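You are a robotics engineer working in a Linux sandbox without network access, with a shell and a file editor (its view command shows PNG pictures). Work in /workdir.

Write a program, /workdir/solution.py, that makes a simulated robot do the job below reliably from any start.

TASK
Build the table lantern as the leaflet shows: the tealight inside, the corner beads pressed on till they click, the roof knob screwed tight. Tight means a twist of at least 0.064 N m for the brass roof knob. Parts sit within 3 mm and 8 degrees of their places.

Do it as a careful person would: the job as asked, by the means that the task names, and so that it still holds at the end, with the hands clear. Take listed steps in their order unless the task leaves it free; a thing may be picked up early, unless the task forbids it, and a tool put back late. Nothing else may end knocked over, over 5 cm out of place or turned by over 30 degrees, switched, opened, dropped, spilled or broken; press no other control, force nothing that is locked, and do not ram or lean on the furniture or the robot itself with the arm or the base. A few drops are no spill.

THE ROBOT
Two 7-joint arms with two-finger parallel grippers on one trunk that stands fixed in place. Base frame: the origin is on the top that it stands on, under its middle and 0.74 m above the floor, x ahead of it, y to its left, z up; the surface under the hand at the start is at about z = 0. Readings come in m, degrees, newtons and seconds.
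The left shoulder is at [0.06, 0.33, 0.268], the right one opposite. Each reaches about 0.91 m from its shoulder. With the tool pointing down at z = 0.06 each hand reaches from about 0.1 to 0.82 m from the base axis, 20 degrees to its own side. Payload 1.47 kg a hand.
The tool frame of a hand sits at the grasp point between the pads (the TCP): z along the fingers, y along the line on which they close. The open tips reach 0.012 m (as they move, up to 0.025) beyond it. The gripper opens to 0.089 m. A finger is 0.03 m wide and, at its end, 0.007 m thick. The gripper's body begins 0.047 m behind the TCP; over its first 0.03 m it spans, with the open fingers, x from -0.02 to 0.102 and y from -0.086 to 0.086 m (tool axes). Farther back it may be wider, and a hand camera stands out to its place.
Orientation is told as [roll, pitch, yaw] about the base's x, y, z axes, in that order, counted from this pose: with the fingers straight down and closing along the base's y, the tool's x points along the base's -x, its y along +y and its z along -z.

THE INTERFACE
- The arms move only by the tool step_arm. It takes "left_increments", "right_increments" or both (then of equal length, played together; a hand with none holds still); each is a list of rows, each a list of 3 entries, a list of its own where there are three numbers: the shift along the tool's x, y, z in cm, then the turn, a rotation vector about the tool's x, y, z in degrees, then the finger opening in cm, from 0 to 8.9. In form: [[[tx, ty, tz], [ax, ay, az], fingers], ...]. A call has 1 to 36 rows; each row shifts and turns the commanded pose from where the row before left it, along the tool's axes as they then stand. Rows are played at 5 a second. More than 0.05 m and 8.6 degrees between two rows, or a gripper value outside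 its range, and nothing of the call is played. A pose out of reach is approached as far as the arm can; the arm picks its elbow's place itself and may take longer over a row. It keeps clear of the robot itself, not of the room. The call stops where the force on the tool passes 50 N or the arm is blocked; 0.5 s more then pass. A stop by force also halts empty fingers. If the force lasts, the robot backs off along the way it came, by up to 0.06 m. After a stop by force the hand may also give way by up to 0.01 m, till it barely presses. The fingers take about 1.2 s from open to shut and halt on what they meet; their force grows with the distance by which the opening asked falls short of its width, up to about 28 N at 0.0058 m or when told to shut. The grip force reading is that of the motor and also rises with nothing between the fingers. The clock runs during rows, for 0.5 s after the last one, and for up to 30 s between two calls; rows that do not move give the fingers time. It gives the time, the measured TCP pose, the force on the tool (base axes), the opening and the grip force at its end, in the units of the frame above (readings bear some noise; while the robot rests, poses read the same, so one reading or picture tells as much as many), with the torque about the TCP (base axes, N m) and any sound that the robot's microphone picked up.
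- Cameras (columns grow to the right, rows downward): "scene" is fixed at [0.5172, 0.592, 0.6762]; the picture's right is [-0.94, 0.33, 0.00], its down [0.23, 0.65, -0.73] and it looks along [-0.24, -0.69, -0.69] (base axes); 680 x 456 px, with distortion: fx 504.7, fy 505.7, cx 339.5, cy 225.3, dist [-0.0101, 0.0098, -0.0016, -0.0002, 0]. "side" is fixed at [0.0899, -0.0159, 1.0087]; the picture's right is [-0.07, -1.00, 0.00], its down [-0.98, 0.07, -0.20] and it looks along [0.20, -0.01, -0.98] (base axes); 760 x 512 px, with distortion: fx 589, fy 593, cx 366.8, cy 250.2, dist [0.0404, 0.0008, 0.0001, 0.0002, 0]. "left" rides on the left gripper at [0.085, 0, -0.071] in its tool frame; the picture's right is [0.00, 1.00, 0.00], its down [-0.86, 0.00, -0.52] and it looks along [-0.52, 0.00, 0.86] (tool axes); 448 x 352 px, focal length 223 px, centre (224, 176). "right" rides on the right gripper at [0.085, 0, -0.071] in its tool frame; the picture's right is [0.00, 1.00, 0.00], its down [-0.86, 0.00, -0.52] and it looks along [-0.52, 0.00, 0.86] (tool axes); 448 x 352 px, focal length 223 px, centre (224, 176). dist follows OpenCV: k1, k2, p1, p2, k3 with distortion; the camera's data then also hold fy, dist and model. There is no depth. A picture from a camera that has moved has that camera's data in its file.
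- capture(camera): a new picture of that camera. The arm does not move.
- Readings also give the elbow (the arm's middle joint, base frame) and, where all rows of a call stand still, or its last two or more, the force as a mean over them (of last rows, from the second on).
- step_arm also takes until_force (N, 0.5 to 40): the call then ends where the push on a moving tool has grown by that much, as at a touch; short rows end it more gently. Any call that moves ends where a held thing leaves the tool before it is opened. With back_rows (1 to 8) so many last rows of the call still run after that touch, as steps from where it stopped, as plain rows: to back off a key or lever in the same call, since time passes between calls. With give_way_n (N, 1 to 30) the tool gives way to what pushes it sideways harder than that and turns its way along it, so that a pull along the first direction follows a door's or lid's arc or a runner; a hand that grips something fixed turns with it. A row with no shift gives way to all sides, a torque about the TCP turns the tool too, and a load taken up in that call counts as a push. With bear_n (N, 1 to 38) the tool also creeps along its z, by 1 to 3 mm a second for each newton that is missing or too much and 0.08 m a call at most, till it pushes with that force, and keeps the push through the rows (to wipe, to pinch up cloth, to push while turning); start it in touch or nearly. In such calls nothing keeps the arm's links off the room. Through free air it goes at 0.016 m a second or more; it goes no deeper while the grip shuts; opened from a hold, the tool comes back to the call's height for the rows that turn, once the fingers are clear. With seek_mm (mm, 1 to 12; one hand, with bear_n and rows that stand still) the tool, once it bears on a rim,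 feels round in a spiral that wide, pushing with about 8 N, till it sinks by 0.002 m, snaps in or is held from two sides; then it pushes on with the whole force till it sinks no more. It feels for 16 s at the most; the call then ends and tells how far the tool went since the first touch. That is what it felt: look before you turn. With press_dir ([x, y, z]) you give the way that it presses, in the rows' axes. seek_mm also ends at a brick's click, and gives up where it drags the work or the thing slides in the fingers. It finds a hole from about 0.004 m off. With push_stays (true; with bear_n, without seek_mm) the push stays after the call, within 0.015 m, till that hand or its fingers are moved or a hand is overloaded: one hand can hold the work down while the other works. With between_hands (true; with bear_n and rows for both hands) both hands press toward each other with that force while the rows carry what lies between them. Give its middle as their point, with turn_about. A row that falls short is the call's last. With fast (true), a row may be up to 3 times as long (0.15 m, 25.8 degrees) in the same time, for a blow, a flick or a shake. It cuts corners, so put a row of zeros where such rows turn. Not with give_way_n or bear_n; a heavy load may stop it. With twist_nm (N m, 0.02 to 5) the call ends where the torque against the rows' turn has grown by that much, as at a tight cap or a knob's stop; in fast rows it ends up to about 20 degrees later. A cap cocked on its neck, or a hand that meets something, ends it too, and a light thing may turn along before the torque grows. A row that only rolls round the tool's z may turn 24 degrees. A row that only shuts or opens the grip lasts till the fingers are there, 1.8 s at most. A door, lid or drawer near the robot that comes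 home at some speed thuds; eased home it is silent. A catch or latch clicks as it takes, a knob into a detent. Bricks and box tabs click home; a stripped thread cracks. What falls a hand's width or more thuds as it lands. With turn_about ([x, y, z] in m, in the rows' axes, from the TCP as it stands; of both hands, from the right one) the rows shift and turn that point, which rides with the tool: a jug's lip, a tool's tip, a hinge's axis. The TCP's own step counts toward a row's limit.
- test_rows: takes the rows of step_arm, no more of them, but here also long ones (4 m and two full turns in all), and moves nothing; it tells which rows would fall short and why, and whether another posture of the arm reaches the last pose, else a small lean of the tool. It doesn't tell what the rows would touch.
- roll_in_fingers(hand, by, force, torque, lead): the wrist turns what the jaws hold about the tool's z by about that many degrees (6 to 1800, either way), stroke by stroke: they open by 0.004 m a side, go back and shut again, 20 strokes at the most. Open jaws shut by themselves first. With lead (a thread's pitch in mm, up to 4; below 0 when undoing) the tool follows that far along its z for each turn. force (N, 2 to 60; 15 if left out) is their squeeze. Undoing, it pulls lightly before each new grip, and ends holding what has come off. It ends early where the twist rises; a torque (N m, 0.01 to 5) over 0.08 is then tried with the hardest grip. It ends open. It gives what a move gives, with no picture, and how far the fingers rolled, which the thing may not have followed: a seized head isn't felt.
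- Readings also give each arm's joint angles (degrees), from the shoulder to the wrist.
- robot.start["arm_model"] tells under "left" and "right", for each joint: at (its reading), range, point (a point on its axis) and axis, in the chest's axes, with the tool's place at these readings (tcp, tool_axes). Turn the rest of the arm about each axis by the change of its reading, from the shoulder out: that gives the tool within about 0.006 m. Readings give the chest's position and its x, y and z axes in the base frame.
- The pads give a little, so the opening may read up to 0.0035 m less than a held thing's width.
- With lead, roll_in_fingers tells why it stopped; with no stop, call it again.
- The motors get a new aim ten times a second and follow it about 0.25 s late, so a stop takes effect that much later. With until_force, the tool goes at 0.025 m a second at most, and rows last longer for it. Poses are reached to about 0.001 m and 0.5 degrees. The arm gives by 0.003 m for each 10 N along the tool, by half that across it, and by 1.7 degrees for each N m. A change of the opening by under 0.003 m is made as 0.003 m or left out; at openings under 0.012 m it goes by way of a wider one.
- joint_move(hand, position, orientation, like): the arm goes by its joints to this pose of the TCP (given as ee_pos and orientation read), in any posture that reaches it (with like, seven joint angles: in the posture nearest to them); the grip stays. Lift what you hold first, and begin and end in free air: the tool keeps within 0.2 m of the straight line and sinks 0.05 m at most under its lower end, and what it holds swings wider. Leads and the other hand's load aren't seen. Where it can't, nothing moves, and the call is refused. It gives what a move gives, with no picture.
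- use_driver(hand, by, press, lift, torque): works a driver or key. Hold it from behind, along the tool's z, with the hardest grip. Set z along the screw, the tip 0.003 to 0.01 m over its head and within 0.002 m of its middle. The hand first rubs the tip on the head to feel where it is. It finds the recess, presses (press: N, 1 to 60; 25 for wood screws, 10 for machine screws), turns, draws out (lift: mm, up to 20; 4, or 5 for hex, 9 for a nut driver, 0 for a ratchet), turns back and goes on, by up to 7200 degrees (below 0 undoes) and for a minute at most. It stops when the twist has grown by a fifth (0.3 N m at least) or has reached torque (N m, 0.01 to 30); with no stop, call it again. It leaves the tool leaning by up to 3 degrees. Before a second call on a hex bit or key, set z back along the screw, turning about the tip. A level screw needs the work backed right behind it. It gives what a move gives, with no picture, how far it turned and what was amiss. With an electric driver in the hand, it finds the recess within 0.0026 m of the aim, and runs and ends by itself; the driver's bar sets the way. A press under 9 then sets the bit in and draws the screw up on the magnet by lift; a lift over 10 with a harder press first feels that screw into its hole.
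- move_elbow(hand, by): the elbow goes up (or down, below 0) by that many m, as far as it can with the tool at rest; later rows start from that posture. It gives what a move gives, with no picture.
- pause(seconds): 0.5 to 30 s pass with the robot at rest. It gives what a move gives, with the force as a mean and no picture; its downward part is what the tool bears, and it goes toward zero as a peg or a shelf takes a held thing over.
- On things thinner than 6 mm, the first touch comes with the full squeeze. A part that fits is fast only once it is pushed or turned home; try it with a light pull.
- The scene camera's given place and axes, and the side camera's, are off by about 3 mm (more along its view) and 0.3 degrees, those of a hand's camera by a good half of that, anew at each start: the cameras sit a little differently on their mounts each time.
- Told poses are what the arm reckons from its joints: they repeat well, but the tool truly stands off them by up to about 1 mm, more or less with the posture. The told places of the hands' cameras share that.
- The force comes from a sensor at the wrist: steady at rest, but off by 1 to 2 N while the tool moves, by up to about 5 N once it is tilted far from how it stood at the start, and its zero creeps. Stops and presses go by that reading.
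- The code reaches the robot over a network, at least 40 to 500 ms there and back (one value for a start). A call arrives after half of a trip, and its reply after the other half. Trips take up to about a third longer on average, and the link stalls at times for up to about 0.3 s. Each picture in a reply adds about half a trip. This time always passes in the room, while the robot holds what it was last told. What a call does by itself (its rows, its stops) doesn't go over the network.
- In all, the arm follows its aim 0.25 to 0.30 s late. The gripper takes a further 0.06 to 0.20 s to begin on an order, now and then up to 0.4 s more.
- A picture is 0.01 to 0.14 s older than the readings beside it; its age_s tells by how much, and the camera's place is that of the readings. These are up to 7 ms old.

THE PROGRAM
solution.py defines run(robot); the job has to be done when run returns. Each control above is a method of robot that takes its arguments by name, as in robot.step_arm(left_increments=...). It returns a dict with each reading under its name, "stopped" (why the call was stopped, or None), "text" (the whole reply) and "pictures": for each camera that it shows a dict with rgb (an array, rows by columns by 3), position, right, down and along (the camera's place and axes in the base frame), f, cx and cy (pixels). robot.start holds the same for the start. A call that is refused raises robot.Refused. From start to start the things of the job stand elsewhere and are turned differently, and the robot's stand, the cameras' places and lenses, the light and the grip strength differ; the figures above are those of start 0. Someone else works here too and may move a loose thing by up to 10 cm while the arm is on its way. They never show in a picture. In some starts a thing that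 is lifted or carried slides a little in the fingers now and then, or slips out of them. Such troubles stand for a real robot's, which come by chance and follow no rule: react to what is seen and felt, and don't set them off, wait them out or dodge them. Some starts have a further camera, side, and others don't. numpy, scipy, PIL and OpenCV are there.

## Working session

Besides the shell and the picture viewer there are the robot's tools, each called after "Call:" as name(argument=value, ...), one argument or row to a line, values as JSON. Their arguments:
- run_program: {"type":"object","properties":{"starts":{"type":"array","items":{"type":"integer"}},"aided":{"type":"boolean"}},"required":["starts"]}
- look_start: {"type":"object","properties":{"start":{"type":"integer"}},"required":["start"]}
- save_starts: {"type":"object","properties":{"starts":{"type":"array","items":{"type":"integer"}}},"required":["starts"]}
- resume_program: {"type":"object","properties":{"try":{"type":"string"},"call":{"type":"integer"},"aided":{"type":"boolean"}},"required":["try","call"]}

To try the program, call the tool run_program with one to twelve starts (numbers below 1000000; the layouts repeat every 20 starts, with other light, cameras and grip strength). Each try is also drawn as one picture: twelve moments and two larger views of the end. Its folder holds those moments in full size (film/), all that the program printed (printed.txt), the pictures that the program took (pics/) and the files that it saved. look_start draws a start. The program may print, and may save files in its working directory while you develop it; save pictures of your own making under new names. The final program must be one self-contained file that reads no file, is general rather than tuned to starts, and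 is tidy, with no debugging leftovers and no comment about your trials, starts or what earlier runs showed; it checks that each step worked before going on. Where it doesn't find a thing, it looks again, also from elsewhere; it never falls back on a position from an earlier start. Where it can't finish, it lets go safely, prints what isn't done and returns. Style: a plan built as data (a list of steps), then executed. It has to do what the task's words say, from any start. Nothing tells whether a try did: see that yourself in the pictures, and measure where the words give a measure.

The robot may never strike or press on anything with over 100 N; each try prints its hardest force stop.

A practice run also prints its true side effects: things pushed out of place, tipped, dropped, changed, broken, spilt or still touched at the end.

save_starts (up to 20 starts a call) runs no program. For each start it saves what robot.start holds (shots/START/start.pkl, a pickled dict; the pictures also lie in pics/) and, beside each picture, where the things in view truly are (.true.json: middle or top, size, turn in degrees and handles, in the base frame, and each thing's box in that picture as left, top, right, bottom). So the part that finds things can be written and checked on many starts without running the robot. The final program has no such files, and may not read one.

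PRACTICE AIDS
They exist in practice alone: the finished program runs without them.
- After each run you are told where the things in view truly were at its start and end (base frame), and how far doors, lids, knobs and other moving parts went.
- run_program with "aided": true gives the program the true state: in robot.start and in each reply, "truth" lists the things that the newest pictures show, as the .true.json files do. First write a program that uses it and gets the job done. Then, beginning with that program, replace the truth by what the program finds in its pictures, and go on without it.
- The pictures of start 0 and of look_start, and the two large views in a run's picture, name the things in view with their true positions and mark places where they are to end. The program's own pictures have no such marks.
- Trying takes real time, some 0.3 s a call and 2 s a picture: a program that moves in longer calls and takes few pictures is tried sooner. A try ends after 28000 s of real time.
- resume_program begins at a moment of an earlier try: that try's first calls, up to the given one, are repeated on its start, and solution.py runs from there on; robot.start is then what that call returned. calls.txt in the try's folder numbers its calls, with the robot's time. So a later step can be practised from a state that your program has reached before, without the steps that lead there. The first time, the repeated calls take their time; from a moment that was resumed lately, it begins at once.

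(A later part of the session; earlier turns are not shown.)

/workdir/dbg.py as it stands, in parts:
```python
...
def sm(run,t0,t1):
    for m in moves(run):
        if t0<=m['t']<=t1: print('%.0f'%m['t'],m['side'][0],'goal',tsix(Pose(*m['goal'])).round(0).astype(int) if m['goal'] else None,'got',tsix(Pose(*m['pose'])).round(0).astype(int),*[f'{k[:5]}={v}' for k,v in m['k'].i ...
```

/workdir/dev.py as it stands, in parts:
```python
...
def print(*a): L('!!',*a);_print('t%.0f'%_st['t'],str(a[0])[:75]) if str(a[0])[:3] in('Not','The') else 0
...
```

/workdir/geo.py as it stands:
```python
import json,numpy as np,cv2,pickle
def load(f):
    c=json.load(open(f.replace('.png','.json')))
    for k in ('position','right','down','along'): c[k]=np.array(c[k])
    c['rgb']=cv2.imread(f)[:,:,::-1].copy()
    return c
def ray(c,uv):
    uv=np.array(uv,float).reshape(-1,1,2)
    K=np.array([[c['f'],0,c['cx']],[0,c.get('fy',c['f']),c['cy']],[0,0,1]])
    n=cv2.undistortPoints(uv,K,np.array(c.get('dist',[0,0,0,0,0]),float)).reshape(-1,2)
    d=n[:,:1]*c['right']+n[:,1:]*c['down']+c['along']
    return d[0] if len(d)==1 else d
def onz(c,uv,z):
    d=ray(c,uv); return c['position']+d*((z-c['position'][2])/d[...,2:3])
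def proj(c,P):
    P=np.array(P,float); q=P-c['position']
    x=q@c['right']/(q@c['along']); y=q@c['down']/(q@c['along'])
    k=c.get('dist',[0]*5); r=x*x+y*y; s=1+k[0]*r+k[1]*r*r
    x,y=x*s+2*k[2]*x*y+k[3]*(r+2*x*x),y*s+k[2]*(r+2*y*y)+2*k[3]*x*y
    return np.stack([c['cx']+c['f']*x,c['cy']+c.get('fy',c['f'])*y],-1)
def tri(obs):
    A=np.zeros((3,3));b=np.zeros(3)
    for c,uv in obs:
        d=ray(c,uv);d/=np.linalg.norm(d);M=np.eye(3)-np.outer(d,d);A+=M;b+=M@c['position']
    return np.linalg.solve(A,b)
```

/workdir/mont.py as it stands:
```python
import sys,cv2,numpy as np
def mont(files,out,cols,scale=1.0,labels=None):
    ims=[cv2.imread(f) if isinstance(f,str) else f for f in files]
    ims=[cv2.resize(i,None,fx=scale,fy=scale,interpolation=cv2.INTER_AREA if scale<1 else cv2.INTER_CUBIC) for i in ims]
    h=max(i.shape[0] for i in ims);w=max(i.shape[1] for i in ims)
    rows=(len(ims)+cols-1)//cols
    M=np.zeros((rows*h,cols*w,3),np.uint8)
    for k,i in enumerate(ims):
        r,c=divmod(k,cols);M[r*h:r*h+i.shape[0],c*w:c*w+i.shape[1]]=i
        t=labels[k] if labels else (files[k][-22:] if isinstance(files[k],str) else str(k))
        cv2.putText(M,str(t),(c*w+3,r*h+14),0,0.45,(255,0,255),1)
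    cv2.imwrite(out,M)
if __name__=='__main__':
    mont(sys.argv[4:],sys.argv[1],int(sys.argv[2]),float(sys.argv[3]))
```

```bash
cd /workdir && sed -n 1,330p src/g_job.py
```

```text
# ---------------------------------------------------------------- the work

HOVER, GENTLY, GUARD = 100.0, 4.0, 6.0
SURVEY = {"left": (130, -100), "right": (-20, -250, -480)}
NUDGES = ((0, 0), (0, 0), (.9, 0), (-.9, 0), (0, .9), (0, -.9), (0, 0))
TIGHT = .064


class Job:
    """The robot at the bench. One hand works while the other waits at its side."""

    def __init__(self, robot):
        self.hands = [Hand(robot, side) for side in ("right", "left")]
        self.bench = Bench()
        self.held = None     # the part between the fingers, in the tool's frame
        self.taken = None    # its pose there when the fingers shut on it
        self.origin = None   # where it stood

    @property
    def hand(self):
        return self.hands[0]

    # ------------------------------------------------ moving

    def go(self, *way, **options):
        """Moves all the way; the last stretch gets a second try, as the arm drifts and feels touches that are none."""
        hand = self.hand
        stopped = hand.move(*way, **options)
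        if way and (stopped and "until_force" in options or not stopped and not hand.pose.near(way[-1], 3, 1.5)):
            self.check_grip()
            stopped = hand.move(way[-1], **options)
        self.check_grip()
        if stopped or (way and not hand.pose.near(way[-1], 4, 2)):
            raise Trouble(stopped or "the arm fell short")

    def check_grip(self):
        if self.held and self.hand.width < self.held.kind.grip.width - 2:
            raise Trouble(f"the {self.held.kind.name} has left the fingers")

    def route(self, goal):
        """The way up, across at a safe height and round the shoulder to a pose over the goal."""
        hand, obstacles = self.hand, self.bench.solid()
        load = np.concatenate([gripper(hand.grip), solid_of([self.held] if self.held else [])])
        start, end = (pose.at_height(max(pose.p[2], TRAVEL)) for pose in (hand.aim, goal))
        a, b = (hand.polar(pose, hand.wrist(pose)) for pose in (start, end))
        bearing = np.clip((a[1] + b[1]) / 2, -50, 50)
        middle = [hand.from_polar(min((a[0] + b[0]) / 2, 380), bearing, max(a[2], b[2]), c[3] + bearing - c[1], *c[4:])
                  for c in (a, (a + b) / 2, b)]
        ways = [[start, end]] * int(abs(a[1] - b[1]) < 40) + [[start, middle[1], end], [start, middle[0], middle[2], end]]
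        return max(ways, key=lambda way: min([20] + [room_for(pose, load, obstacles)
                                                     for pose in hand.path(way) if pose.p[2] >= TRAVEL - 1]))

    def reaches(self, goal):
        """Asks the robot whether the hand can get to a pose; if not, it is left out of all plans."""
        if not self.hand.reaches(self.route(goal) + [goal]):
            self.hand.barred.append(goal)
        return goal not in self.hand.barred

    def travel(self, goal, grip=None):
        """Goes to a pose, and down to it with care."""
        hand, grip = self.hand, None if self.held else grip
        if not hand.aim.at_height(0).near(goal.at_height(0), 15, 10):
            start, *way = self.route(goal)
            self.go(start)
            self.go(*way, grip=grip)
            if hand.elbow[2] < 400 and hand.margin(way[-1]) > 60:
                hand.do("move_elbow", by=.3)
                self.go(way[-1])
        self.go(goal, grip=grip, **({"until_force": GUARD} if goal.p[2] < hand.aim.p[2] - 1 else {}))

    def rise(self):
        """Goes up to the height of travel, by a step aside where the other arm is in the way."""
        hand = self.hand
        top, aside = hand.aim.at_height(max(hand.aim.p[2], TRAVEL)), vec(25, 25 * hand.sign, 0)
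        hand.move(top, until_force=25)
        if hand.pose.p[2] < top.p[2] - 10:
            hand.move(hand.aim.shifted(aside), top.shifted(aside), until_force=GUARD)

    def park(self):
        self.travel(tool_down(140, 640 * self.hand.sign, LOOKOUT, 160 * self.hand.sign))

    def use(self, hand):
        if hand is not self.hand:
            self.park()
            self.hands.reverse()

    # ------------------------------------------------ looking

    def survey(self, variant=0):
        """Pictures of the whole table; each variant is taken from other places."""
        x, turn = ((320, 0), (230, 30), (400, -30))[variant % 3]
        views = []
        for hand in list(self.hands):
            self.use(hand)
            for y in SURVEY[hand.side]:
                self.travel(tool_down(x, y, LOOKOUT, (90 + turn) * hand.sign), OPEN)
                views.append(hand.look())
        self.bench.views = views
        return views

    def look_over(self, place):
        """Pictures of a place from high above, from two sides."""
        hand = self.hand
        out = place - hand.shoulder
        for wrist in (-60, 60):
            yaw = heading(out) + hand.sign * (wrist + 180)
            self.travel(hand.from_polar(np.clip(norm(out[:2]), 220, 560), heading(out), 40, yaw, 0, 0, 0), OPEN)
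            yield hand.look()

    def outlooks(self, last_seen=None):
        """Sets of pictures: round where a thing was last seen, then of the whole table from ever other places."""
        if last_seen is not None:
            yield list(self.look_over(last_seen))
        for variant in (1, 2, 0):
            yield self.survey(variant)

    def search(self, kind, last_seen=None):
        for views in self.outlooks(last_seen):
            for part in self.bench.find(kind, views, enough=.3 if len(views) > 2 else .45):
                return part
        raise GiveUp(f"the {kind.name} is nowhere to be seen")

    def search_lantern(self):
        """Finds the lantern anew, by its base or by its frame, not far from where it was."""
        before = self.bench.lantern
        for views in self.outlooks(before.p):
            guesses = [upright(*pose.p[:2], 0, before.yaw + wrap(pose.yaw - before.yaw, 90))
                       for kind in (BASE, replace(FRAME, rest=POST_TOP)) for pose, _ in candidates(kind, views, 6)
                       if norm((pose.p - before.p)[:2]) < 220]
            with contextlib.suppress(Missing):
                return self.measure_lantern(views, guesses)
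        raise GiveUp("the lantern is nowhere to be seen")

    def measure(self, part, view, doubt):
        """Puts a loose part's pose right from a close picture."""
        kind, shifts = part.kind, (0, -doubt, doubt) if doubt > 2 else (0,)
        guesses = [part.pose.nudged((x, y, 0, *turn)) for x in shifts for y in shifts for turn in kind.stances]
        blinds = self.bench.solid(without=part)[1:]
        pose, share = max((fit(kind.edges_in_rack, guess, [view], (3, 3, .2, kind.lean, .3, 4), (5, 3, 2, 1.5), blinds)
                           for guess in guesses), key=lambda result: result[1])
        if share < .4:
            raise Missing(part)
        yaw = pose.yaw + (groove_turn(view, pose) if kind is POST else 0)
        part.pose = upright(*pose.p[:2], part.pose.p[2], yaw if kind.symmetry else 0)

    def find_hole(self, part):
        """Looks at a ball from all round; gives the way that its hole faces, or None if it is underneath."""
        hand, places, dark, seen = self.hand, [], 0, 0
        for wrist in (-130, -45, 45, 130):
            over = tool_down(*part.pose.p[:2], 0, heading(part.pose.p - hand.shoulder) + hand.sign * (wrist + 180))
            poses = (over.nudged((back, 0, -height, 0, 0, 0)) for back, height in ((60, 90), (60, 130), (0, 130), (0, 180)))
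            pose = next((pose for pose in poses if effort(hand, pose, OPEN, self.bench.solid()) < 60 and self.reaches(pose)), None)
            if pose:
                self.travel(pose, OPEN)
                view = hand.look()
                if view.sees(part.pose.at([(0, 0, 8)]), self.bench.solid(without=part)[1:]).all():
                    self.measure(part, view, doubt=4)
                    darkness, weight = hole_signs(view, part)
                    places, dark, seen = places + [part.pose.p], dark + darkness * weight, seen + weight
        part.pose = Pose(np.mean(places or [part.pose.p], 0))
        score = dark / np.maximum(seen, 1)
        return HOLE_AXES[np.argmax(score), :, 2] if np.max(score) > .2 else None

    def measure_lantern(self, views, guesses=(), mount_spread=0):
        bench = self.bench
        held = [Part(self.held.kind, self.hand.pose @ self.held.pose)] if self.held else []
        blinds = np.concatenate([FIXTURES[1:], solid_of(bench.loose), grown(solid_of(held), 1)])
        pose, share = max((fit(bench.lantern_edges, guess, views, (3, 3, .6, .15, .15, 2), reaches, blinds, mount_spread)
                           for guess in (standing(BASE, bench.lantern), *guesses)
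                           for reaches in ((4, 3, 2, 1.5), (12, 8, 5, 3, 2, 1.5))), key=lambda result: result[1])
        if share < .5:
            raise Missing(bench.built[0])
        bench.lantern = pose

    def measure_held(self, view):
        """Finds how the part lies between the pads, where it may have slid down or swung since it was taken."""
        kind, pads = self.held.kind, upright(*view.tool.at((0, 0, PAD)), view.tool.yaw)
        part = pads.inverse() @ view.tool @ self.taken

        def edges(eye):
            return placed(kind.edges_anywhere(part.inverse().at(eye)), part)

        spread = vec(.6, .4, 2, .2 * kind.swing, kind.swing, .25 * kind.swing)
        pads = fit(edges, pads, [view], spread * (0, 1, 0, 1, 0, 1), (2.5, 1.5))[0]
        samples = edges(pads.inverse().at(view.camera.p))
        slips = [vec(0, 0, -slide, 0, swing, 0) for slide in range(-3, int(kind.grip.play) + 1)
                 for swing in np.unique(np.linspace(-3.5, 3.5, 15) * kind.swing)]
        slip = max(slips, key=lambda slip: view.agreement(placed(samples, pads.nudged(slip)))
                   - .003 * abs(slip).sum() - .02 * np.count_nonzero(slip))
        pose, share = fit(edges, pads.nudged(slip), [view], spread, (2.5, 2, 1.5))
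        if share > .4:
            self.held.pose = view.tool.inverse() @ pose @ part

    def check_seat(self):
        """Looks whether the part that was built in last is in its place, if need be from high above as well."""
        bench, kind = self.bench, self.bench.built[-1].kind
        seat = bench.lantern @ bench.built[-1].pose
        blinds = grown(placed(solid_of(bench.built[:-1]), bench.lantern), -.6)
        for view in itertools.chain([self.hand.look()], self.look_over(seat.p)):
            if fit(kind.edges_anywhere, seat, [view], (1, 1, .5, .3, .3, 1.5), blinds=blinds)[1] > .5:
                return
        bench.built.pop()
        raise Missing(Part(kind, seat))

    def calibrate(self):
        """Learns how the hand's camera is mounted by looking at the lantern from all round."""
        hand, middle = self.hand, self.bench.lantern.p
        low = heights(solid_of(self.bench.built))[1].max() + 45
        poses = [tool_down(*middle[:2], height, heading(middle - hand.shoulder) + hand.sign * (wrist + 180))
                 for wrist, height in ((-135, TRAVEL), (-45, low), (45, TRAVEL), (135, low))]
        if hand.calibrated or min(hand.margin(pose) for pose in poses) < 0:
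            return
        views = []
        for pose in poses:
            self.travel(pose, grip=OPEN)
            views.append(hand.look())
        self.measure_lantern(views, mount_spread=1.7)
        hand.calibrated = True

    # ------------------------------------------------ handling

    def choose(self, step, parts):
        """Puts the hand to work that best fetches one of the parts; gives that part and the hold on it."""
        bench, seat = self.bench, self.bench.lantern @ step.seat
        for _ in range(40):
            options = [(*carry, part) for part in parts if (carry := best_carry(bench, self.hands, part, seat, step.tilts))]
            direct = bool(options)
            options = options or [(*option, part) for part in parts
                                  for option in pick_options(bench, self.hands, part, TILTS)]
            if not options:
                break
            _, hand, hold, part = min(options, key=lambda option: option[0])
            self.use(hand)
            if self.reaches(part.pose @ hold) and (
                    not direct or self.reaches(best_seating(hand, step.kind, hold, seat, bench.solid(without=part))[1])):
                return part, hold
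        raise Crowded(parts)

    def make_room(self, parts):
        """Slides the lantern aside, by a part on its top, to get at parts that lie too close to it."""
        bench, options = self.bench, []
        self.survey()
        shift = clearing_shift(bench, self.hands, parts)
        for handle in [part for part in bench.built if part.kind in (POST, FRAME, ROOF) and shift is not None]:
            rest = placed(solid_of([part for part in bench.built if part is not handle]), bench.lantern)
            for hand, hold in itertools.product(self.hands, holds(handle.kind, (0,))):
                tool, grip = bench.lantern @ handle.pose @ hold, handle.kind.grip
                cost = (effort(hand, tool, grip.opening, rest) + 20 * abs(tool.R[:, 0] @ shift) / norm(shift)
                        + effort(hand, tool.shifted(shift), grip.opening, np.concatenate([FIXTURES, solid_of(bench.loose)])))
                options += [(cost, hand, handle, hold)] if cost < np.inf else []
        if not options:
            raise GiveUp("moving the lantern does not bring it within reach")
        _, hand, handle, hold = min(options, key=lambda option: option[0])
        self.use(hand)
        self.calibrate()
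        self.travel((bench.lantern @ handle.pose @ hold).shifted(50 * UP), handle.kind.grip.opening)
        self.measure_lantern([hand.look()])
        self.go(bench.lantern @ handle.pose @ hold, until_force=GENTLY)
        self.go(grip=0)
        start = hand.pose
        hand.move(hand.aim.shifted(shift), until_force=15)
        bench.lantern = bench.lantern.shifted((hand.pose.p - start.p) * (1, 1, 0))
        self.go(grip=handle.kind.grip.opening)
        self.go(hand.aim.shifted(50 * UP), until_force=GUARD)
        self.measure_lantern([hand.look()])

    def roll_upright(self, part):
        """Rolls a ball under the finger tips, as between two rails, for as long as its hole shows and there is room."""
        hand = self.hand
        for _ in range(5):
            hole_way = self.find_hole(part)
            part.tumbled = hole_way is not None
            stroke = part.tumbled and best_stroke(self.bench, hand, part, hole_way)
            if not stroke:
                return
            start, end = stroke
            self.travel(start.shifted(15 * UP), RAILS * part.kind.radius)
            hand.move(start.shifted(-4 * UP), until_force=GENTLY, shift=4.5)
            start = hand.pose.shifted(-1.3 * UP)
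            hand.move(start, end.at_height(start.p[2]), until_force=15, shift=4)
            self.go(hand.aim.shifted(30 * UP))
            part.pose = part.pose.shifted(.57 * (end.p - start.p))

    def take(self, step):
        """Picks up a part for the step."""
        bench, kind = self.bench, step.kind
        if not any(part.kind is kind for part in bench.loose):
            bench.loose.append(self.search(kind))
        parts = [part for part in bench.loose if part.kind is kind]
        for attempt in range(4):
            part, hold = self.choose(step, parts)
            self.calibrate()
            parts, planned = [part], part.pose @ hold
            if part.tumbled and kind.radius and not attempt:
                self.roll_upright(part)
            self.travel((part.pose @ hold).shifted(HOVER * UP), kind.grip.opening)
            self.measure(part, self.hand.look(), doubt=4)
            if planned.near(part.pose @ hold, 12, 8):
                break
        hand = self.hand
        self.travel((part.pose @ hold).shifted(HOVER * UP))
        self.go(part.pose @ hold, until_force=GENTLY)
        self.measure(part, hand.look(), doubt=0)
        hold = max(holds(kind, TILTS), key=lambda hold: np.sum(hand.pose.R * (part.pose @ hold).R)
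                   - norm(hand.pose.p - (part.pose @ hold).p) / 100)
        if not hand.pose.near(part.pose @ hold, 1.3, .8):
            self.go(part.pose @ hold, until_force=GENTLY)
        self.go(grip=0)
        if abs(hand.width - kind.grip.width) > 2:
            raise Missing(part)
        miss = hand.pose.inverse() @ part.pose @ hold
        self.taken = Pose(miss.p * (1, 0, 1), rot(turn_of(miss.R) * (0, 1, 0))) @ hold.inverse()
        self.held, self.origin = Part(kind, self.taken, part.tumbled and kind.radius > 0), part.pose
        bench.loose.remove(part)
        self.go(hand.aim.shifted(25 * UP), until_force=20)

    def let_go(self):
        self.go(grip=self.held.kind.grip.opening)
        self.held = None
        self.go(self.hand.aim.shifted(45 * UP), until_force=GUARD)

    def lower(self, goal, force=GENTLY):
        """Lowers the held part till it touches; gives how far it then is above where the goal puts it."""
        self.hand.move(goal.shifted(-12 * UP), until_force=force, shift=4.5)
        self.check_grip()
        return self.hand.pose.p[2] - goal.p[2]

    def seating(self, step):
```

```bash
cd /workdir && sed -n 330,600p src/g_job.py; cat dbg.py; cat mk.sh tl.sh lg.sh ed.py att.py
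```

```text
    def seating(self, step):
        """The tool's pose that brings the held part to its seat, or None."""
        bench = self.bench
        cost, goal = best_seating(self.hand, step.kind, self.held.pose.inverse(), bench.lantern @ step.seat, bench.solid())
        return goal if cost < np.inf and tilt_of(goal) < max(np.abs(step.tilts)) + 8 else None

    def set_down(self, spot):
        """Stands the held part at a pose on the table."""
        self.travel((spot @ self.held.pose.inverse()).shifted(30 * UP))
        self.measure_held(self.hand.look())
        goal = spot @ self.held.pose.inverse()
        self.travel(goal.shifted(15 * UP))
        self.lower(goal)
        self.bench.loose.append(Part(self.held.kind, spot, self.held.tumbled))
        self.let_go()

    def put_aside(self, step):
        """Stands the held part where it can be taken up again for its step; a panel only stands in its slot."""
        bench, kind, options = self.bench, self.held.kind, []
        if kind.sunk > 0:
            return self.set_down(self.origin)
        radius = np.linalg.norm(corners(kind.solid[0])[:, :2], axis=1).max()
        for spot, room in bench.free_spots()[:150:3]:
            there = Part(kind, upright(*spot[:2], 0, (self.hand.pose @ self.held.pose).yaw))
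            cost, goal = best_seating(self.hand, kind, self.held.pose.inverse(), there.pose, bench.solid())
            if room > radius + 10 and cost < 30 and len(options) < 5 and self.reaches(goal):
                carry = best_carry(bench, self.hands, there, bench.lantern @ step.seat, step.tilts)
                options += [(cost + carry[0], goal)] if carry else []
        if not options:
            raise GiveUp(f"there is no room to put the {kind.name} down")
        self.set_down(min(options, key=lambda option: option[0])[1] @ self.held.pose)

    def fetch(self, step):
        """Gets the step's part into a hand that can fit it, by way of the table if need be."""
        for _ in range(4):
            if not self.held:
                self.take(step)
            while not self.held.tumbled and (goal := self.seating(step)):
                if self.reaches(goal):
                    return goal
            self.put_aside(step)
        raise Trouble(f"found no grip on the {step.kind.name} that gets it to its place")

    def line_up(self, step, goal):
        """Hovers over the seat and measures it and the held part; gives the tool's pose that seats the part."""
        bench, above = self.bench, (step.entry - step.seat.p[2] + 22) * UP
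        hosts = [part for part in bench.built if part.kind is step.host and norm((part.pose.p - step.seat.p)[:2]) < 60]
        for _ in range(3):
            self.travel(goal.shifted(above))
            view, planned = self.hand.look(), goal @ self.held.pose
            self.measure_held(view)
            self.measure_lantern([view])
            where = bench.lantern
            if hosts:
                blinds = np.concatenate([grown(bench.solid()[1:], -.6), grown(placed(self.held.solid, view.tool), 1)])
                pose, share = fit(edges_of(hosts, bench.built), where, [view], (.6, .6, .1, 0, 0, .5), (3, 2, 1.5), blinds)
                where = pose if share > .5 else where
            seat = where @ step.seat
            turn = wrap(seat.yaw - planned.yaw, step.kind.symmetry) if step.kind.symmetry else 0
            goal, before = upright(*seat.p, planned.yaw + turn) @ self.held.pose.inverse(), goal
            if effort(self.hand, goal, step.kind.grip.opening, bench.solid()) == np.inf:
                raise Trouble(f"the {step.kind.name} has to be turned or taken anew")
            if goal.near(before, 4, 2):
                break
        return goal

    def insert(self, step, goal):
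        """Lowers the held part into its seat; where it lands on a rim, lifts it and tries again."""
        depth = step.entry - step.seat.p[2]
        for nudge in NUDGES:
            goal = self.line_up(step, goal).shifted(rz(self.hand.pose.yaw) @ (*nudge, 0))
            self.go(goal.shifted((depth + 5) * UP), until_force=GUARD)
            left = self.lower(goal)
            if 2 < left < depth - 3:
                left = self.lower(goal, 2 * GENTLY)
            if left <= step.slack:
                return
            self.go(goal.shifted((depth + 22) * UP), until_force=20)
        self.held.tumbled = True
        raise Trouble(f"the {step.kind.name} does not go in")

    def press(self, part):
        """Presses a bead with the shut fingers until it clicks, with a fresh start where it jams."""
        hand = self.hand
        for nudge in NUDGES[1:5]:
            top = self.bench.lantern.at(part.pose.p + BEAD_HEIGHT * UP)
            goal = tool_down(*(top + (*nudge, tip_reach(0))), hand.aim.yaw)
            self.travel(goal.shifted(25 * UP), grip=0)
            hand.move(goal.shifted(-3 * UP), until_force=GENTLY, shift=4.5)
            if hand.pose.p[2] < goal.p[2] - 2:
                self.bench.built.remove(part)
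                raise Missing(Part(BEAD, self.bench.lantern @ part.pose))
            for force in (12, 20, 29, 38):
                hand.move(rest=8, bear_n=force, give_way_n=2)
                if "snap" in hand.heard or (force > 12 and hand.pose.p[2] > goal.p[2] + 3):
                    break
            hand.move(rest=3, bear_n=1, give_way_n=2)
            hand.move(hand.aim.shifted(30 * UP))
            if "snap" in hand.heard:
                return
            self.measure_lantern([hand.look()])
        raise Trouble("the bead did not click")

    def tighten(self):
        """Turns the knob on in small steps while bearing on it; gives the most twist that it has held."""
        hand = self.hand
        hand.move(grip=KNOB.grip.opening, rest=4)
        idle, most = hand.twist, 0
        hand.move(grip=0)
        for _ in range(10):
            hand.move(hand.aim.nudged((0, 0, 0, 0, 0, 2.5)), rest=4, bear_n=GENTLY)
            most = max(most, hand.twist - idle)
            if most > 1.45 * TIGHT:
                break
        hand.move(grip=KNOB.grip.opening)
        return most

    # ------------------------------------------------ the steps

    def take_stock(self, step):
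        """Finds the base and the laid-out parts."""
        bench = self.bench
        for hand in self.hands:
            hand.move(hand.aim.at_height(LOOKOUT))
        self.use(self.hands[1])
        views = self.survey()
        bench.lantern = (bench.find(BASE, views) or [self.search(BASE)])[0].pose
        bench.lantern = upright(*bench.lantern.p, wrap(bench.lantern.yaw, 90))
        for kind, count in STOCK:
            bench.loose += bench.find(kind, views, count)
        if not any(part.kind is RACK for part in bench.loose):
            bench.loose.append(self.search(RACK))
        bench.loose += [Part(POST, rack.pose @ Pose(peg)) for rack in bench.loose if rack.kind is RACK for peg in PEGS]

    def seated(self, step):
        return next((part for part in self.bench.built if part.pose is step.seat), None)

    def fit_part(self, step):
        if not self.seated(step):
            goal = self.fetch(step)
            self.hand.heard = ""
            self.insert(step, goal)
            self.bench.built.append(Part(step.kind, step.seat))
            self.let_go()
            if not step.kind.radius:
                self.check_seat()

    def press_on(self, step):
        self.fit_part(step)
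        if "snap" not in self.hand.heard:
            self.measure_lantern([self.hand.look()])
            self.press(self.seated(step))

    def screw_on(self, step):
        """Sets the knob on its stud and turns it until it is tight."""
        self.insert(step, self.fetch(step))
        hand, self.held = self.hand, None
        for _ in range(6):
            if hand.do("roll_in_fingers", by=720, force=20, torque=.08, lead=.7) and self.tighten() > 1.3 * TIGHT:
                self.bench.built.append(Part(KNOB, step.seat))
                hand.move(hand.aim.shifted(45 * UP))
                return
        raise Trouble("the knob does not get tight")

    def stand_back(self, step):
        self.park()

    # ------------------------------------------------ when a step goes wrong

    def recover(self, trouble):
        """Gets the hand clear and finds what has been dropped or moved."""
        hand, bench = self.hand, self.bench
        lost = trouble.part if isinstance(trouble, Missing) else None
        if self.held and hand.width < self.held.kind.grip.width - 2:
            lost, self.held = Part(self.held.kind, hand.pose @ self.held.pose), None
        if not self.held:
            hand.move(grip=min(hand.width + 14, OPEN))
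        self.rise()
        if lost and lost.kind is BASE:
            self.search_lantern()
        elif lost:
            bench.loose = [part for part in bench.loose if part is not lost]
            bench.loose.append(replace(self.search(lost.kind, lost.pose.p), tumbled=True))
        elif isinstance(trouble, Crowded):
            self.make_room(trouble.parts)

    def leave_off(self):
        """Puts back what the hand holds and draws the hand away."""
        if self.held and self.hand.width > self.held.kind.grip.width - 2:
            self.set_down(self.origin)
        self.held = None
        self.hand.move(grip=min(self.hand.width + 14, OPEN))
        self.rise()
        self.park()


# ---------------------------------------------------------------- the plan

@dataclass
class Step:
    """The seat is in the lantern's frame. At entry the part's underside passes the first rim that it can land on,
    and within slack of its seat it is home. The host is the sort of part that it goes into."""
    name: str
    action: Callable
    kind: Kind = None
    seat: Pose = None
    entry: float = 0
    slack: float = 2
    host: Kind = None
    tilts: tuple = TILTS


STOCK = ((LEAFLET, 1), (RACK, 1), (FRAME, 1), (ROOF, 1), (RED, 1), (GREEN, 1), (BLUE, 1), (YELLOW, 1),
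         (DISH, 1), (TEALIGHT, 1), (KNOB, 1), (BEAD, 4))
SIDES = ((BLUE, 0), (GREEN, 270), (YELLOW, 180), (RED, 90))

PLAN = [
    Step("find the parts", Job.take_stock),
    Step("dish into the base", Job.fit_part, DISH, upright(0, 0, 14), entry=BASE_TOP),
    Step("tealight into the dish", Job.fit_part, TEALIGHT, upright(0, 0, 16), entry=28, slack=4, host=DISH),
    *[Step(f"post {k + 1} onto its rod", Job.fit_part, POST, upright(*corner, 14, 90 * k), entry=ROD_TOP, slack=8)
      for k, corner in enumerate(CORNERS)],
    *[Step(f"{kind.name} between its posts", Job.fit_part, kind, upright(0, 0, 0, turn) @ upright(0, ROD, BASE_TOP),
           entry=POST_TOP, slack=8, host=POST) for kind, turn in SIDES],
    Step("frame onto the rods", Job.fit_part, FRAME, upright(0, 0, POST_TOP), entry=ROD_TOP),
    *[Step(f"bead {k + 1} pressed on till it clicks", Job.press_on, BEAD, upright(*corner, 123), entry=ROD_TOP, slack=5.5)
      for k, corner in enumerate(CORNERS)],
    Step("roof onto the frame", Job.fit_part, ROOF, upright(0, 0, 116), entry=123, slack=2.5, host=FRAME),
    Step("knob screwed tight", Job.screw_on, KNOB, upright(0, 0, 170.3), entry=174, slack=1.5, host=ROOF, tilts=(0,)),
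    Step("hands clear", Job.stand_back),
]
TRIES = 8


def attempt(job, step, failures):
    """Does a step, and again after each trouble; tells whether it is done."""
    trouble = None
    for _ in range(TRIES):
        try:
            if trouble:
                job.recover(trouble)
            step.action(job, step)
            return True
        except failures as error:
            print(f"{step.name}: {error}")
            trouble = error
            if isinstance(error, GiveUp):
                break
    return False


def run(robot):
    job, failures = Job(robot), (Trouble, robot.Refused)
    for number, step in enumerate(PLAN):
        if not attempt(job, step, failures):
            print("Not done: " + "; ".join(step.name for step in PLAN[number:]))
            attempt(job, Step("let go", lambda job, step: job.leave_off()), failures)
            return
    print("The lantern is built.")
import glob,types,pickle,time
for f in sorted(glob.glob('/workdir/src/[a-g]_*.py')): exec(open(f).read())
from geo import load
from mont import mont
np.set_printoptions(precision=2,suppress=True,linewidth=170)
class FH:
    def __init__(s,mount=None): s.mount=np.zeros(6) if mount is None else np.array(mount,float);s.balance=np.ones(3)
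def mkview(c,hand,width=88.9):
    if isinstance(c,str): c=load(c)
    hand.pose=Pose(1000*np.array(c['position']),np.array([c['right'],c['down'],c['along']]).T)@CAMERA_IN_TOOL.inverse();hand.width=width
    return View(hand,c)
def overlay(v,fn,pose,k=4,blinds=None,crop=12,gain=1):
    im=cv2.resize(np.clip(v.image[:,:,::-1]*gain,0,255).astype(np.uint8),None,fx=k,fy=k,interpolation=cv2.INTER_CUBIC)
    E=placed(fn(pose.inverse().at(v.camera.p)),pose);P0=v.pixels(E[:,0]);E=E[v.sees(E[:,0],blinds)]
    if not len(E): return im[:50,:50]
    q,n,ok=v.match(E,1.5);ok=ok>8;P=v.pixels(E[:,0])
    for a,b,o in zip(P,q,ok): cv2.circle(im,tuple(np.round((a+.5)*k-.5).astype(int).tolist()),1,(255,0,0) if o and norm(a-b)<.7 else (0,0,255),-1)
    if crop is None: return im
    a=np.maximum((P.min(0)-crop)*k,0).astype(int);b=((P.max(0)+crop)*k).astype(int)
    return im[a[1]:b[1],a[0]:b[0]]
def six(p): return np.r_[p.p,turn_of(rz(-p.yaw)@p.R)[:2],wrap(p.yaw)]
def recs(run):
    out=[]
    with open(glob.glob(f'/workdir/runs/{run}/views.pkl')[0],'rb') as f:
        while True:
            try: out.append(pickle.load(f))
            except EOFError: return out
def rview(r,H=None):
    H=H or FH(r['mount']);H.pose=Pose(*r['tool']);H.width=r['width'];return View(H,r)
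def sheet(R,cols=4,scale=1,idx=None):
    idx=range(len(R)) if idx is None else idx
    mont([R[i]['rgb'][:,:,::-1].copy() for i in idx],'v/a.png',cols,scale,[f"{i} {R[i]['tag']}" for i in idx])
CAMERA_IN_TOOL = Pose((85, 0, -71), np.array([[0, -.8556, -.5176], [1, 0, 0], [0, -.5176, .8556]]))
KINDS={k.name:k for k in (BASE,DISH,TEALIGHT,POST,RED,YELLOW,GREEN,BLUE,FRAME,BEAD,ROOF,KNOB,RACK,LEAFLET)}
def rbench(r):
    b=Bench();b.lantern=r['lantern'] and Pose(*r['lantern']);b.built=[Part(KINDS[n],Pose(p,R)) for n,p,R in r['built']];b.loose=[Part(KINDS[n],Pose(p,R)) for n,p,R in r['loose']]
    return b,r['held'] and Part(KINDS[r['held'][0]],Pose(*r['held'][1:]))
def crop(r,x0,y0,x1,y1,k=3): return cv2.resize(r['rgb'][y0:y1,x0:x1,::-1].copy(),None,fx=k,fy=k,interpolation=cv2.INTER_CUBIC)
def rjob(r,mount=None):
    j=Job.__new__(Job);v=rview(r,FH(mount) if mount is not None else None);j.hands=[v.hand];j.bench,j.held=rbench(r);return j,v
_fit0=fit;SH=[]
def fit(*a,**k):
    r=_fit0(*a,**k);SH.append((r[1],r[0]));return r
def best(): return max(SH,key=lambda a:a[0])
def moves(run):
    out=[]
    with open(glob.glob(f'/workdir/runs/{run}/moves.pkl')[0],'rb') as f:
        while True:
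            try: out.append(pickle.load(f))
            except EOFError: return out
def tsix(p): return np.r_[p.p,turn_of(rz(-p.yaw)@p.R@TOOL_DOWN)[:2],wrap(p.yaw)]
def showmoves(run,t0,t1):
    for m in moves(run):
        if t0<=m['t']<=t1: print('%.0f'%m['t'],m['side'][0],'goal',tsix(Pose(*m['goal'])).round(1) if m['goal'] else None,'got',tsix(Pose(*m['pose'])).round(1),m['k'],(m['stopped'] or '')[:30],'F',m['F'],'w %.1f'%m['w'],'q',np.round(m['q']).astype(int),m['elb'].round())
def sm(run,t0,t1):
    for m in moves(run):
        if t0<=m['t']<=t1: print('%.0f'%m['t'],m['side'][0],'goal',tsix(Pose(*m['goal'])).round(0).astype(int) if m['goal'] else None,'got',tsix(Pose(*m['pose'])).round(0).astype(int),*[f'{k[:5]}={v}' for k,v in m['k'].items() if v is not None],'STOP' if m['stopped'] else '','F',m['F'],'w %.0f'%m['w'],'q7 %.0f'%m['q'][6])
#!/bin/bash
cd /workdir; if [ "$1" = final ]; then cat src/[a-g]_*.py > solution.py; else cat src/[a-g]_*.py dev.py > solution.py; fi; python -c "exec(open('solution.py').read().replace(\"open('log.txt','w')\",'None'))"
#!/bin/bash
# tl.sh RUN [context] [max]: troubles of a run with context
for d in runs/$1*; do echo "### $d $(tail -1 $d/log.txt)"; grep -B${2:-0} -m${3:-8} '!!' $d/log.txt | grep -v '^--' | sed 's/the force on the tool changed.*/TOUCH/; s/  */ /g' | cut -c1-${4:-150}; done
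#!/bin/bash
# lg.sh RUN START t0 t1
awk -v a=$3 -v b=$4 '$1>=a && $1<=b' runs/$1_start$2/log.txt | sed 's/the force on the tool changed.*/TOUCH/; s/  */ /g; s/(first [0-9.]*)//' | cut -c1-${5:-170}
A,B,C,D,E_,F,G=['/workdir/src/%s.py'%n for n in 'a_base b_hand c_view d_parts e_find f_bench g_job'.split()]
def sub(f,a,b,n=1):
    s=open(f).read(); assert s.count(a)>=1,(f,a); open(f,'w').write(s.replace(a,b,n))
def between(f,a,b,new):
    s=open(f).read(); i=s.index(a); j=s.index(b,i); open(f,'w').write(s[:i]+new+s[j:])
import sys,glob,re,collections
res=collections.defaultdict(list)
for f in sorted(glob.glob(f'runs/{sys.argv[1]}*/log.txt')):
    cur=None
    for l in open(f):
        w=l.split()
        if len(w)>2 and w[1]=='==': cur=[];res['panel' if 'panel' in l else w[2]].append(cur)
        elif len(w)>2 and w[1]=='lower' and cur is not None: cur.append(w[2])
for k,a in res.items():
    a=[x for x in a if x]
    if not a: continue
    one=[float(x[0]) for x in a if len(x)==1 and x[0]!='FAIL']
    print(k,len(a),'first time',len(one),'left %.1f..%.1f'%(min(one),max(one)) if one else '','| others:','; '.join(','.join(x[:5]) for x in a if len(x)>1)[:420])
```

```bash
cd /workdir && OMP_NUM_THREADS=1 python -c "
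from dbg import *
sm('031_start1',555,582);print();sm('031_start9',490,517);print();sm('031_start13',225,250);print();sm('031_start1',98,121)
"; grep -i -E "force|hardest" runs/031_start1/printed.txt runs/031_start9/printed.txt; grep -E "text" runs/031*/log.txt | cut -c1-300 | head
```

```text
556 r goal [250 -82 260   0   0 165] got [250 -82 260   0   0 165] grip=88.9  F [0.0, 0.8, -0.5] w 88 q7 64
561 r goal [250 -82 140   0   0 165] got [251 -82 140   0   0 165] grip=88.9 until=6.0  F [0.1, 0.6, -0.1] w 88 q7 63
566 r goal [249 -81  55   0   0 165] got [249 -81  54   0   0 165] grip=11.05 until=6.0  F [-0.3, 0.6, -0.2] w 11 q7 65
568 r goal [249 -81  36   0   0 165] got [250 -81  37   0   0 165] until=4.0 shift=4.5  F [-0.5, 0.7, 2.5] w 11 q7 66
570 r goal [280 -90  36   0   0 165] got [272 -87  37   0   0 165] until=20 shift=4 STOP F [0.2, 1.0, 0.1] w 11 q7 63
571 r goal [272 -87  66   0   0 165] got [271 -87  67   0   0 165]  F [-0.2, 0.3, -0.1] w 11 q7 62
580 r goal [272 -87 260   0   0 165] got [272 -86 261   0   0 165] until=25  F [0.1, 0.2, 0.0] w 11 q7 60
581 r goal [272 -87 260   0   0 165] got [272 -86 260   0   0 165]  F [0.0, 0.5, -0.2] w 11 q7 60

493 r goal [ 283 -198  260    0    0  -15] got [ 283 -198  260    0    0  -15] grip=88.9  F [0.1, 0.3, -0.2] w 88 q7 -138
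498 r goal [ 283 -198  140    0    0  -15] got [ 284 -198  140    0    0  -15] grip=88.9 until=6.0  F [0.1, 0.2, 0.0] w 88 q7 -137
503 r goal [ 283 -198   55    0    0  -15] got [ 283 -198   55    0    0  -15] grip=11.05 until=6.0  F [0.1, 0.1, -0.1] w 10 q7 -137
505 r goal [ 283 -198   36    0    0  -15] got [ 284 -197   37    0    0  -15] until=4.0 shift=4.5  F [0.5, 0.3, 1.5] w 11 q7 -137
506 r goal [ 316 -206   36    0    0  -15] got [ 296 -200   37    0    0  -15] until=20 shift=4 STOP F [0.0, 0.1, 0.0] w 11 q7 -138
507 r goal [ 296 -200   66    0    0  -15] got [ 296 -200   66    0    0  -15]  F [0.1, 0.5, 0.3] w 11 q7 -138
516 r goal [ 296 -200  260    0    0  -15] got [ 296 -200  260    0    0  -15] until=25  F [0.2, -0.2, -0.1] w 10 q7 -138
517 r goal [ 296 -200  260    0    0  -15] got [ 296 -200  260    0    0  -15]  F [0.1, 0.1, -0.1] w 10 q7 -138

226 r goal [ 224 -177  260    0    0  -19] got [ 224 -177  260    0    0  -19]  F [0.1, -0.1, 0.1] w 89 q7 -78
229 r goal [ 294 -138  260    0    0 -104] got [ 295 -138  260    0    0 -104] grip=88.9  F [0.1, -0.1, 0.4] w 89 q7 -14
236 r goal [ 294 -138   90    0    0 -104] got [ 294 -138   90    0    0 -103] grip=88.9 until=6.0  F [0.2, -0.1, 0.4] w 89 q7 -15
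238 r goal [ 294 -138  260    0    0 -104] got [ 294 -138  259    0    0 -104]  F [0.2, 0.2, 0.2] w 89 q7 -14
241 r goal [ 339 -210  260    0    0  166] got [ 340 -210  259    0    0  166] grip=88.9  F [0.2, -0.2, 0.3] w 89 q7 54
248 r goal [ 339 -210   90    0    0  166] got [ 340 -209  111    0    0  166] grip=88.9 until=6.0 STOP F [-0.1, -0.1, 1.7] w 89 q7 52
249 r goal [ 339 -210   90    0    0  166] got [ 341 -209  111    0    0  167] grip=88.9 until=6.0 STOP F [0.1, -0.2, 3.0] w 89 q7 52

102 r goal [266 -68 140   0   0 -60] got [266 -68 140   0   0 -60] grip=88.9 until=6.0  F [-0.3, 0.4, 0.0] w 89 q7 -60
107 r goal [267 -66  55   0   0 -60] got [268 -66  55   0   0 -60] grip=11.05 until=6.0  F [-0.5, 0.3, -0.4] w 11 q7 -65
108 r goal [267 -66  36   0   0 -60] got [268 -65  37   0   0 -60] until=4.0 shift=4.5  F [-0.3, 0.6, 1.5] w 11 q7 -67
111 r goal [280 -86  36   0   0 -60] got [280 -86  37   0   0 -60] until=20 shift=4  F [-1.2, 1.1, 2.7] w 12 q7 -70
112 r goal [280 -86  66   0   0 -60] got [280 -86  66   0   0 -60]  F [-0.2, 0.9, -0.2] w 11 q7 -66
121 r goal [280 -86 260   0   0 -60] got [279 -87 260   0   0 -60] until=25  F [-0.3, -0.1, -0.6] w 11 q7 -61
runs/031_start1/log.txt:  570    text stops so far: 1, the hardest at 50 N | stopped in row 10 (right hand): the force on the tool passed its limit at 50 N (the readings are from after the stop); the commanded pose is now the measured one
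runs/031_start1/log.txt:  571    text stops so far: 1, the hardest at 50 N
runs/031_start1/log.txt:  580    text stops so far: 1, the hardest at 50 N
runs/031_start1/log.txt:  581    text stops so far: 1, the hardest at 50 N
runs/031_start1/log.txt:  585    text stops so far: 1, the hardest at 50 N
runs/031_start1/log.txt:  586    text stops so far: 1, the hardest at 50 N
runs/031_start1/log.txt:  588    text stops so far: 1, the hardest at 50 N
runs/031_start1/log.txt:  592    text stops so far: 1, the hardest at 50 N
runs/031_start1/log.txt:  592    text stops so far: 1, the hardest at 50 N
runs/031_start1/log.txt:  594    text stops so far: 1, the hardest at 50 N
```

```bash
cd /workdir && ./mk.sh
```

```text
(no output)
```

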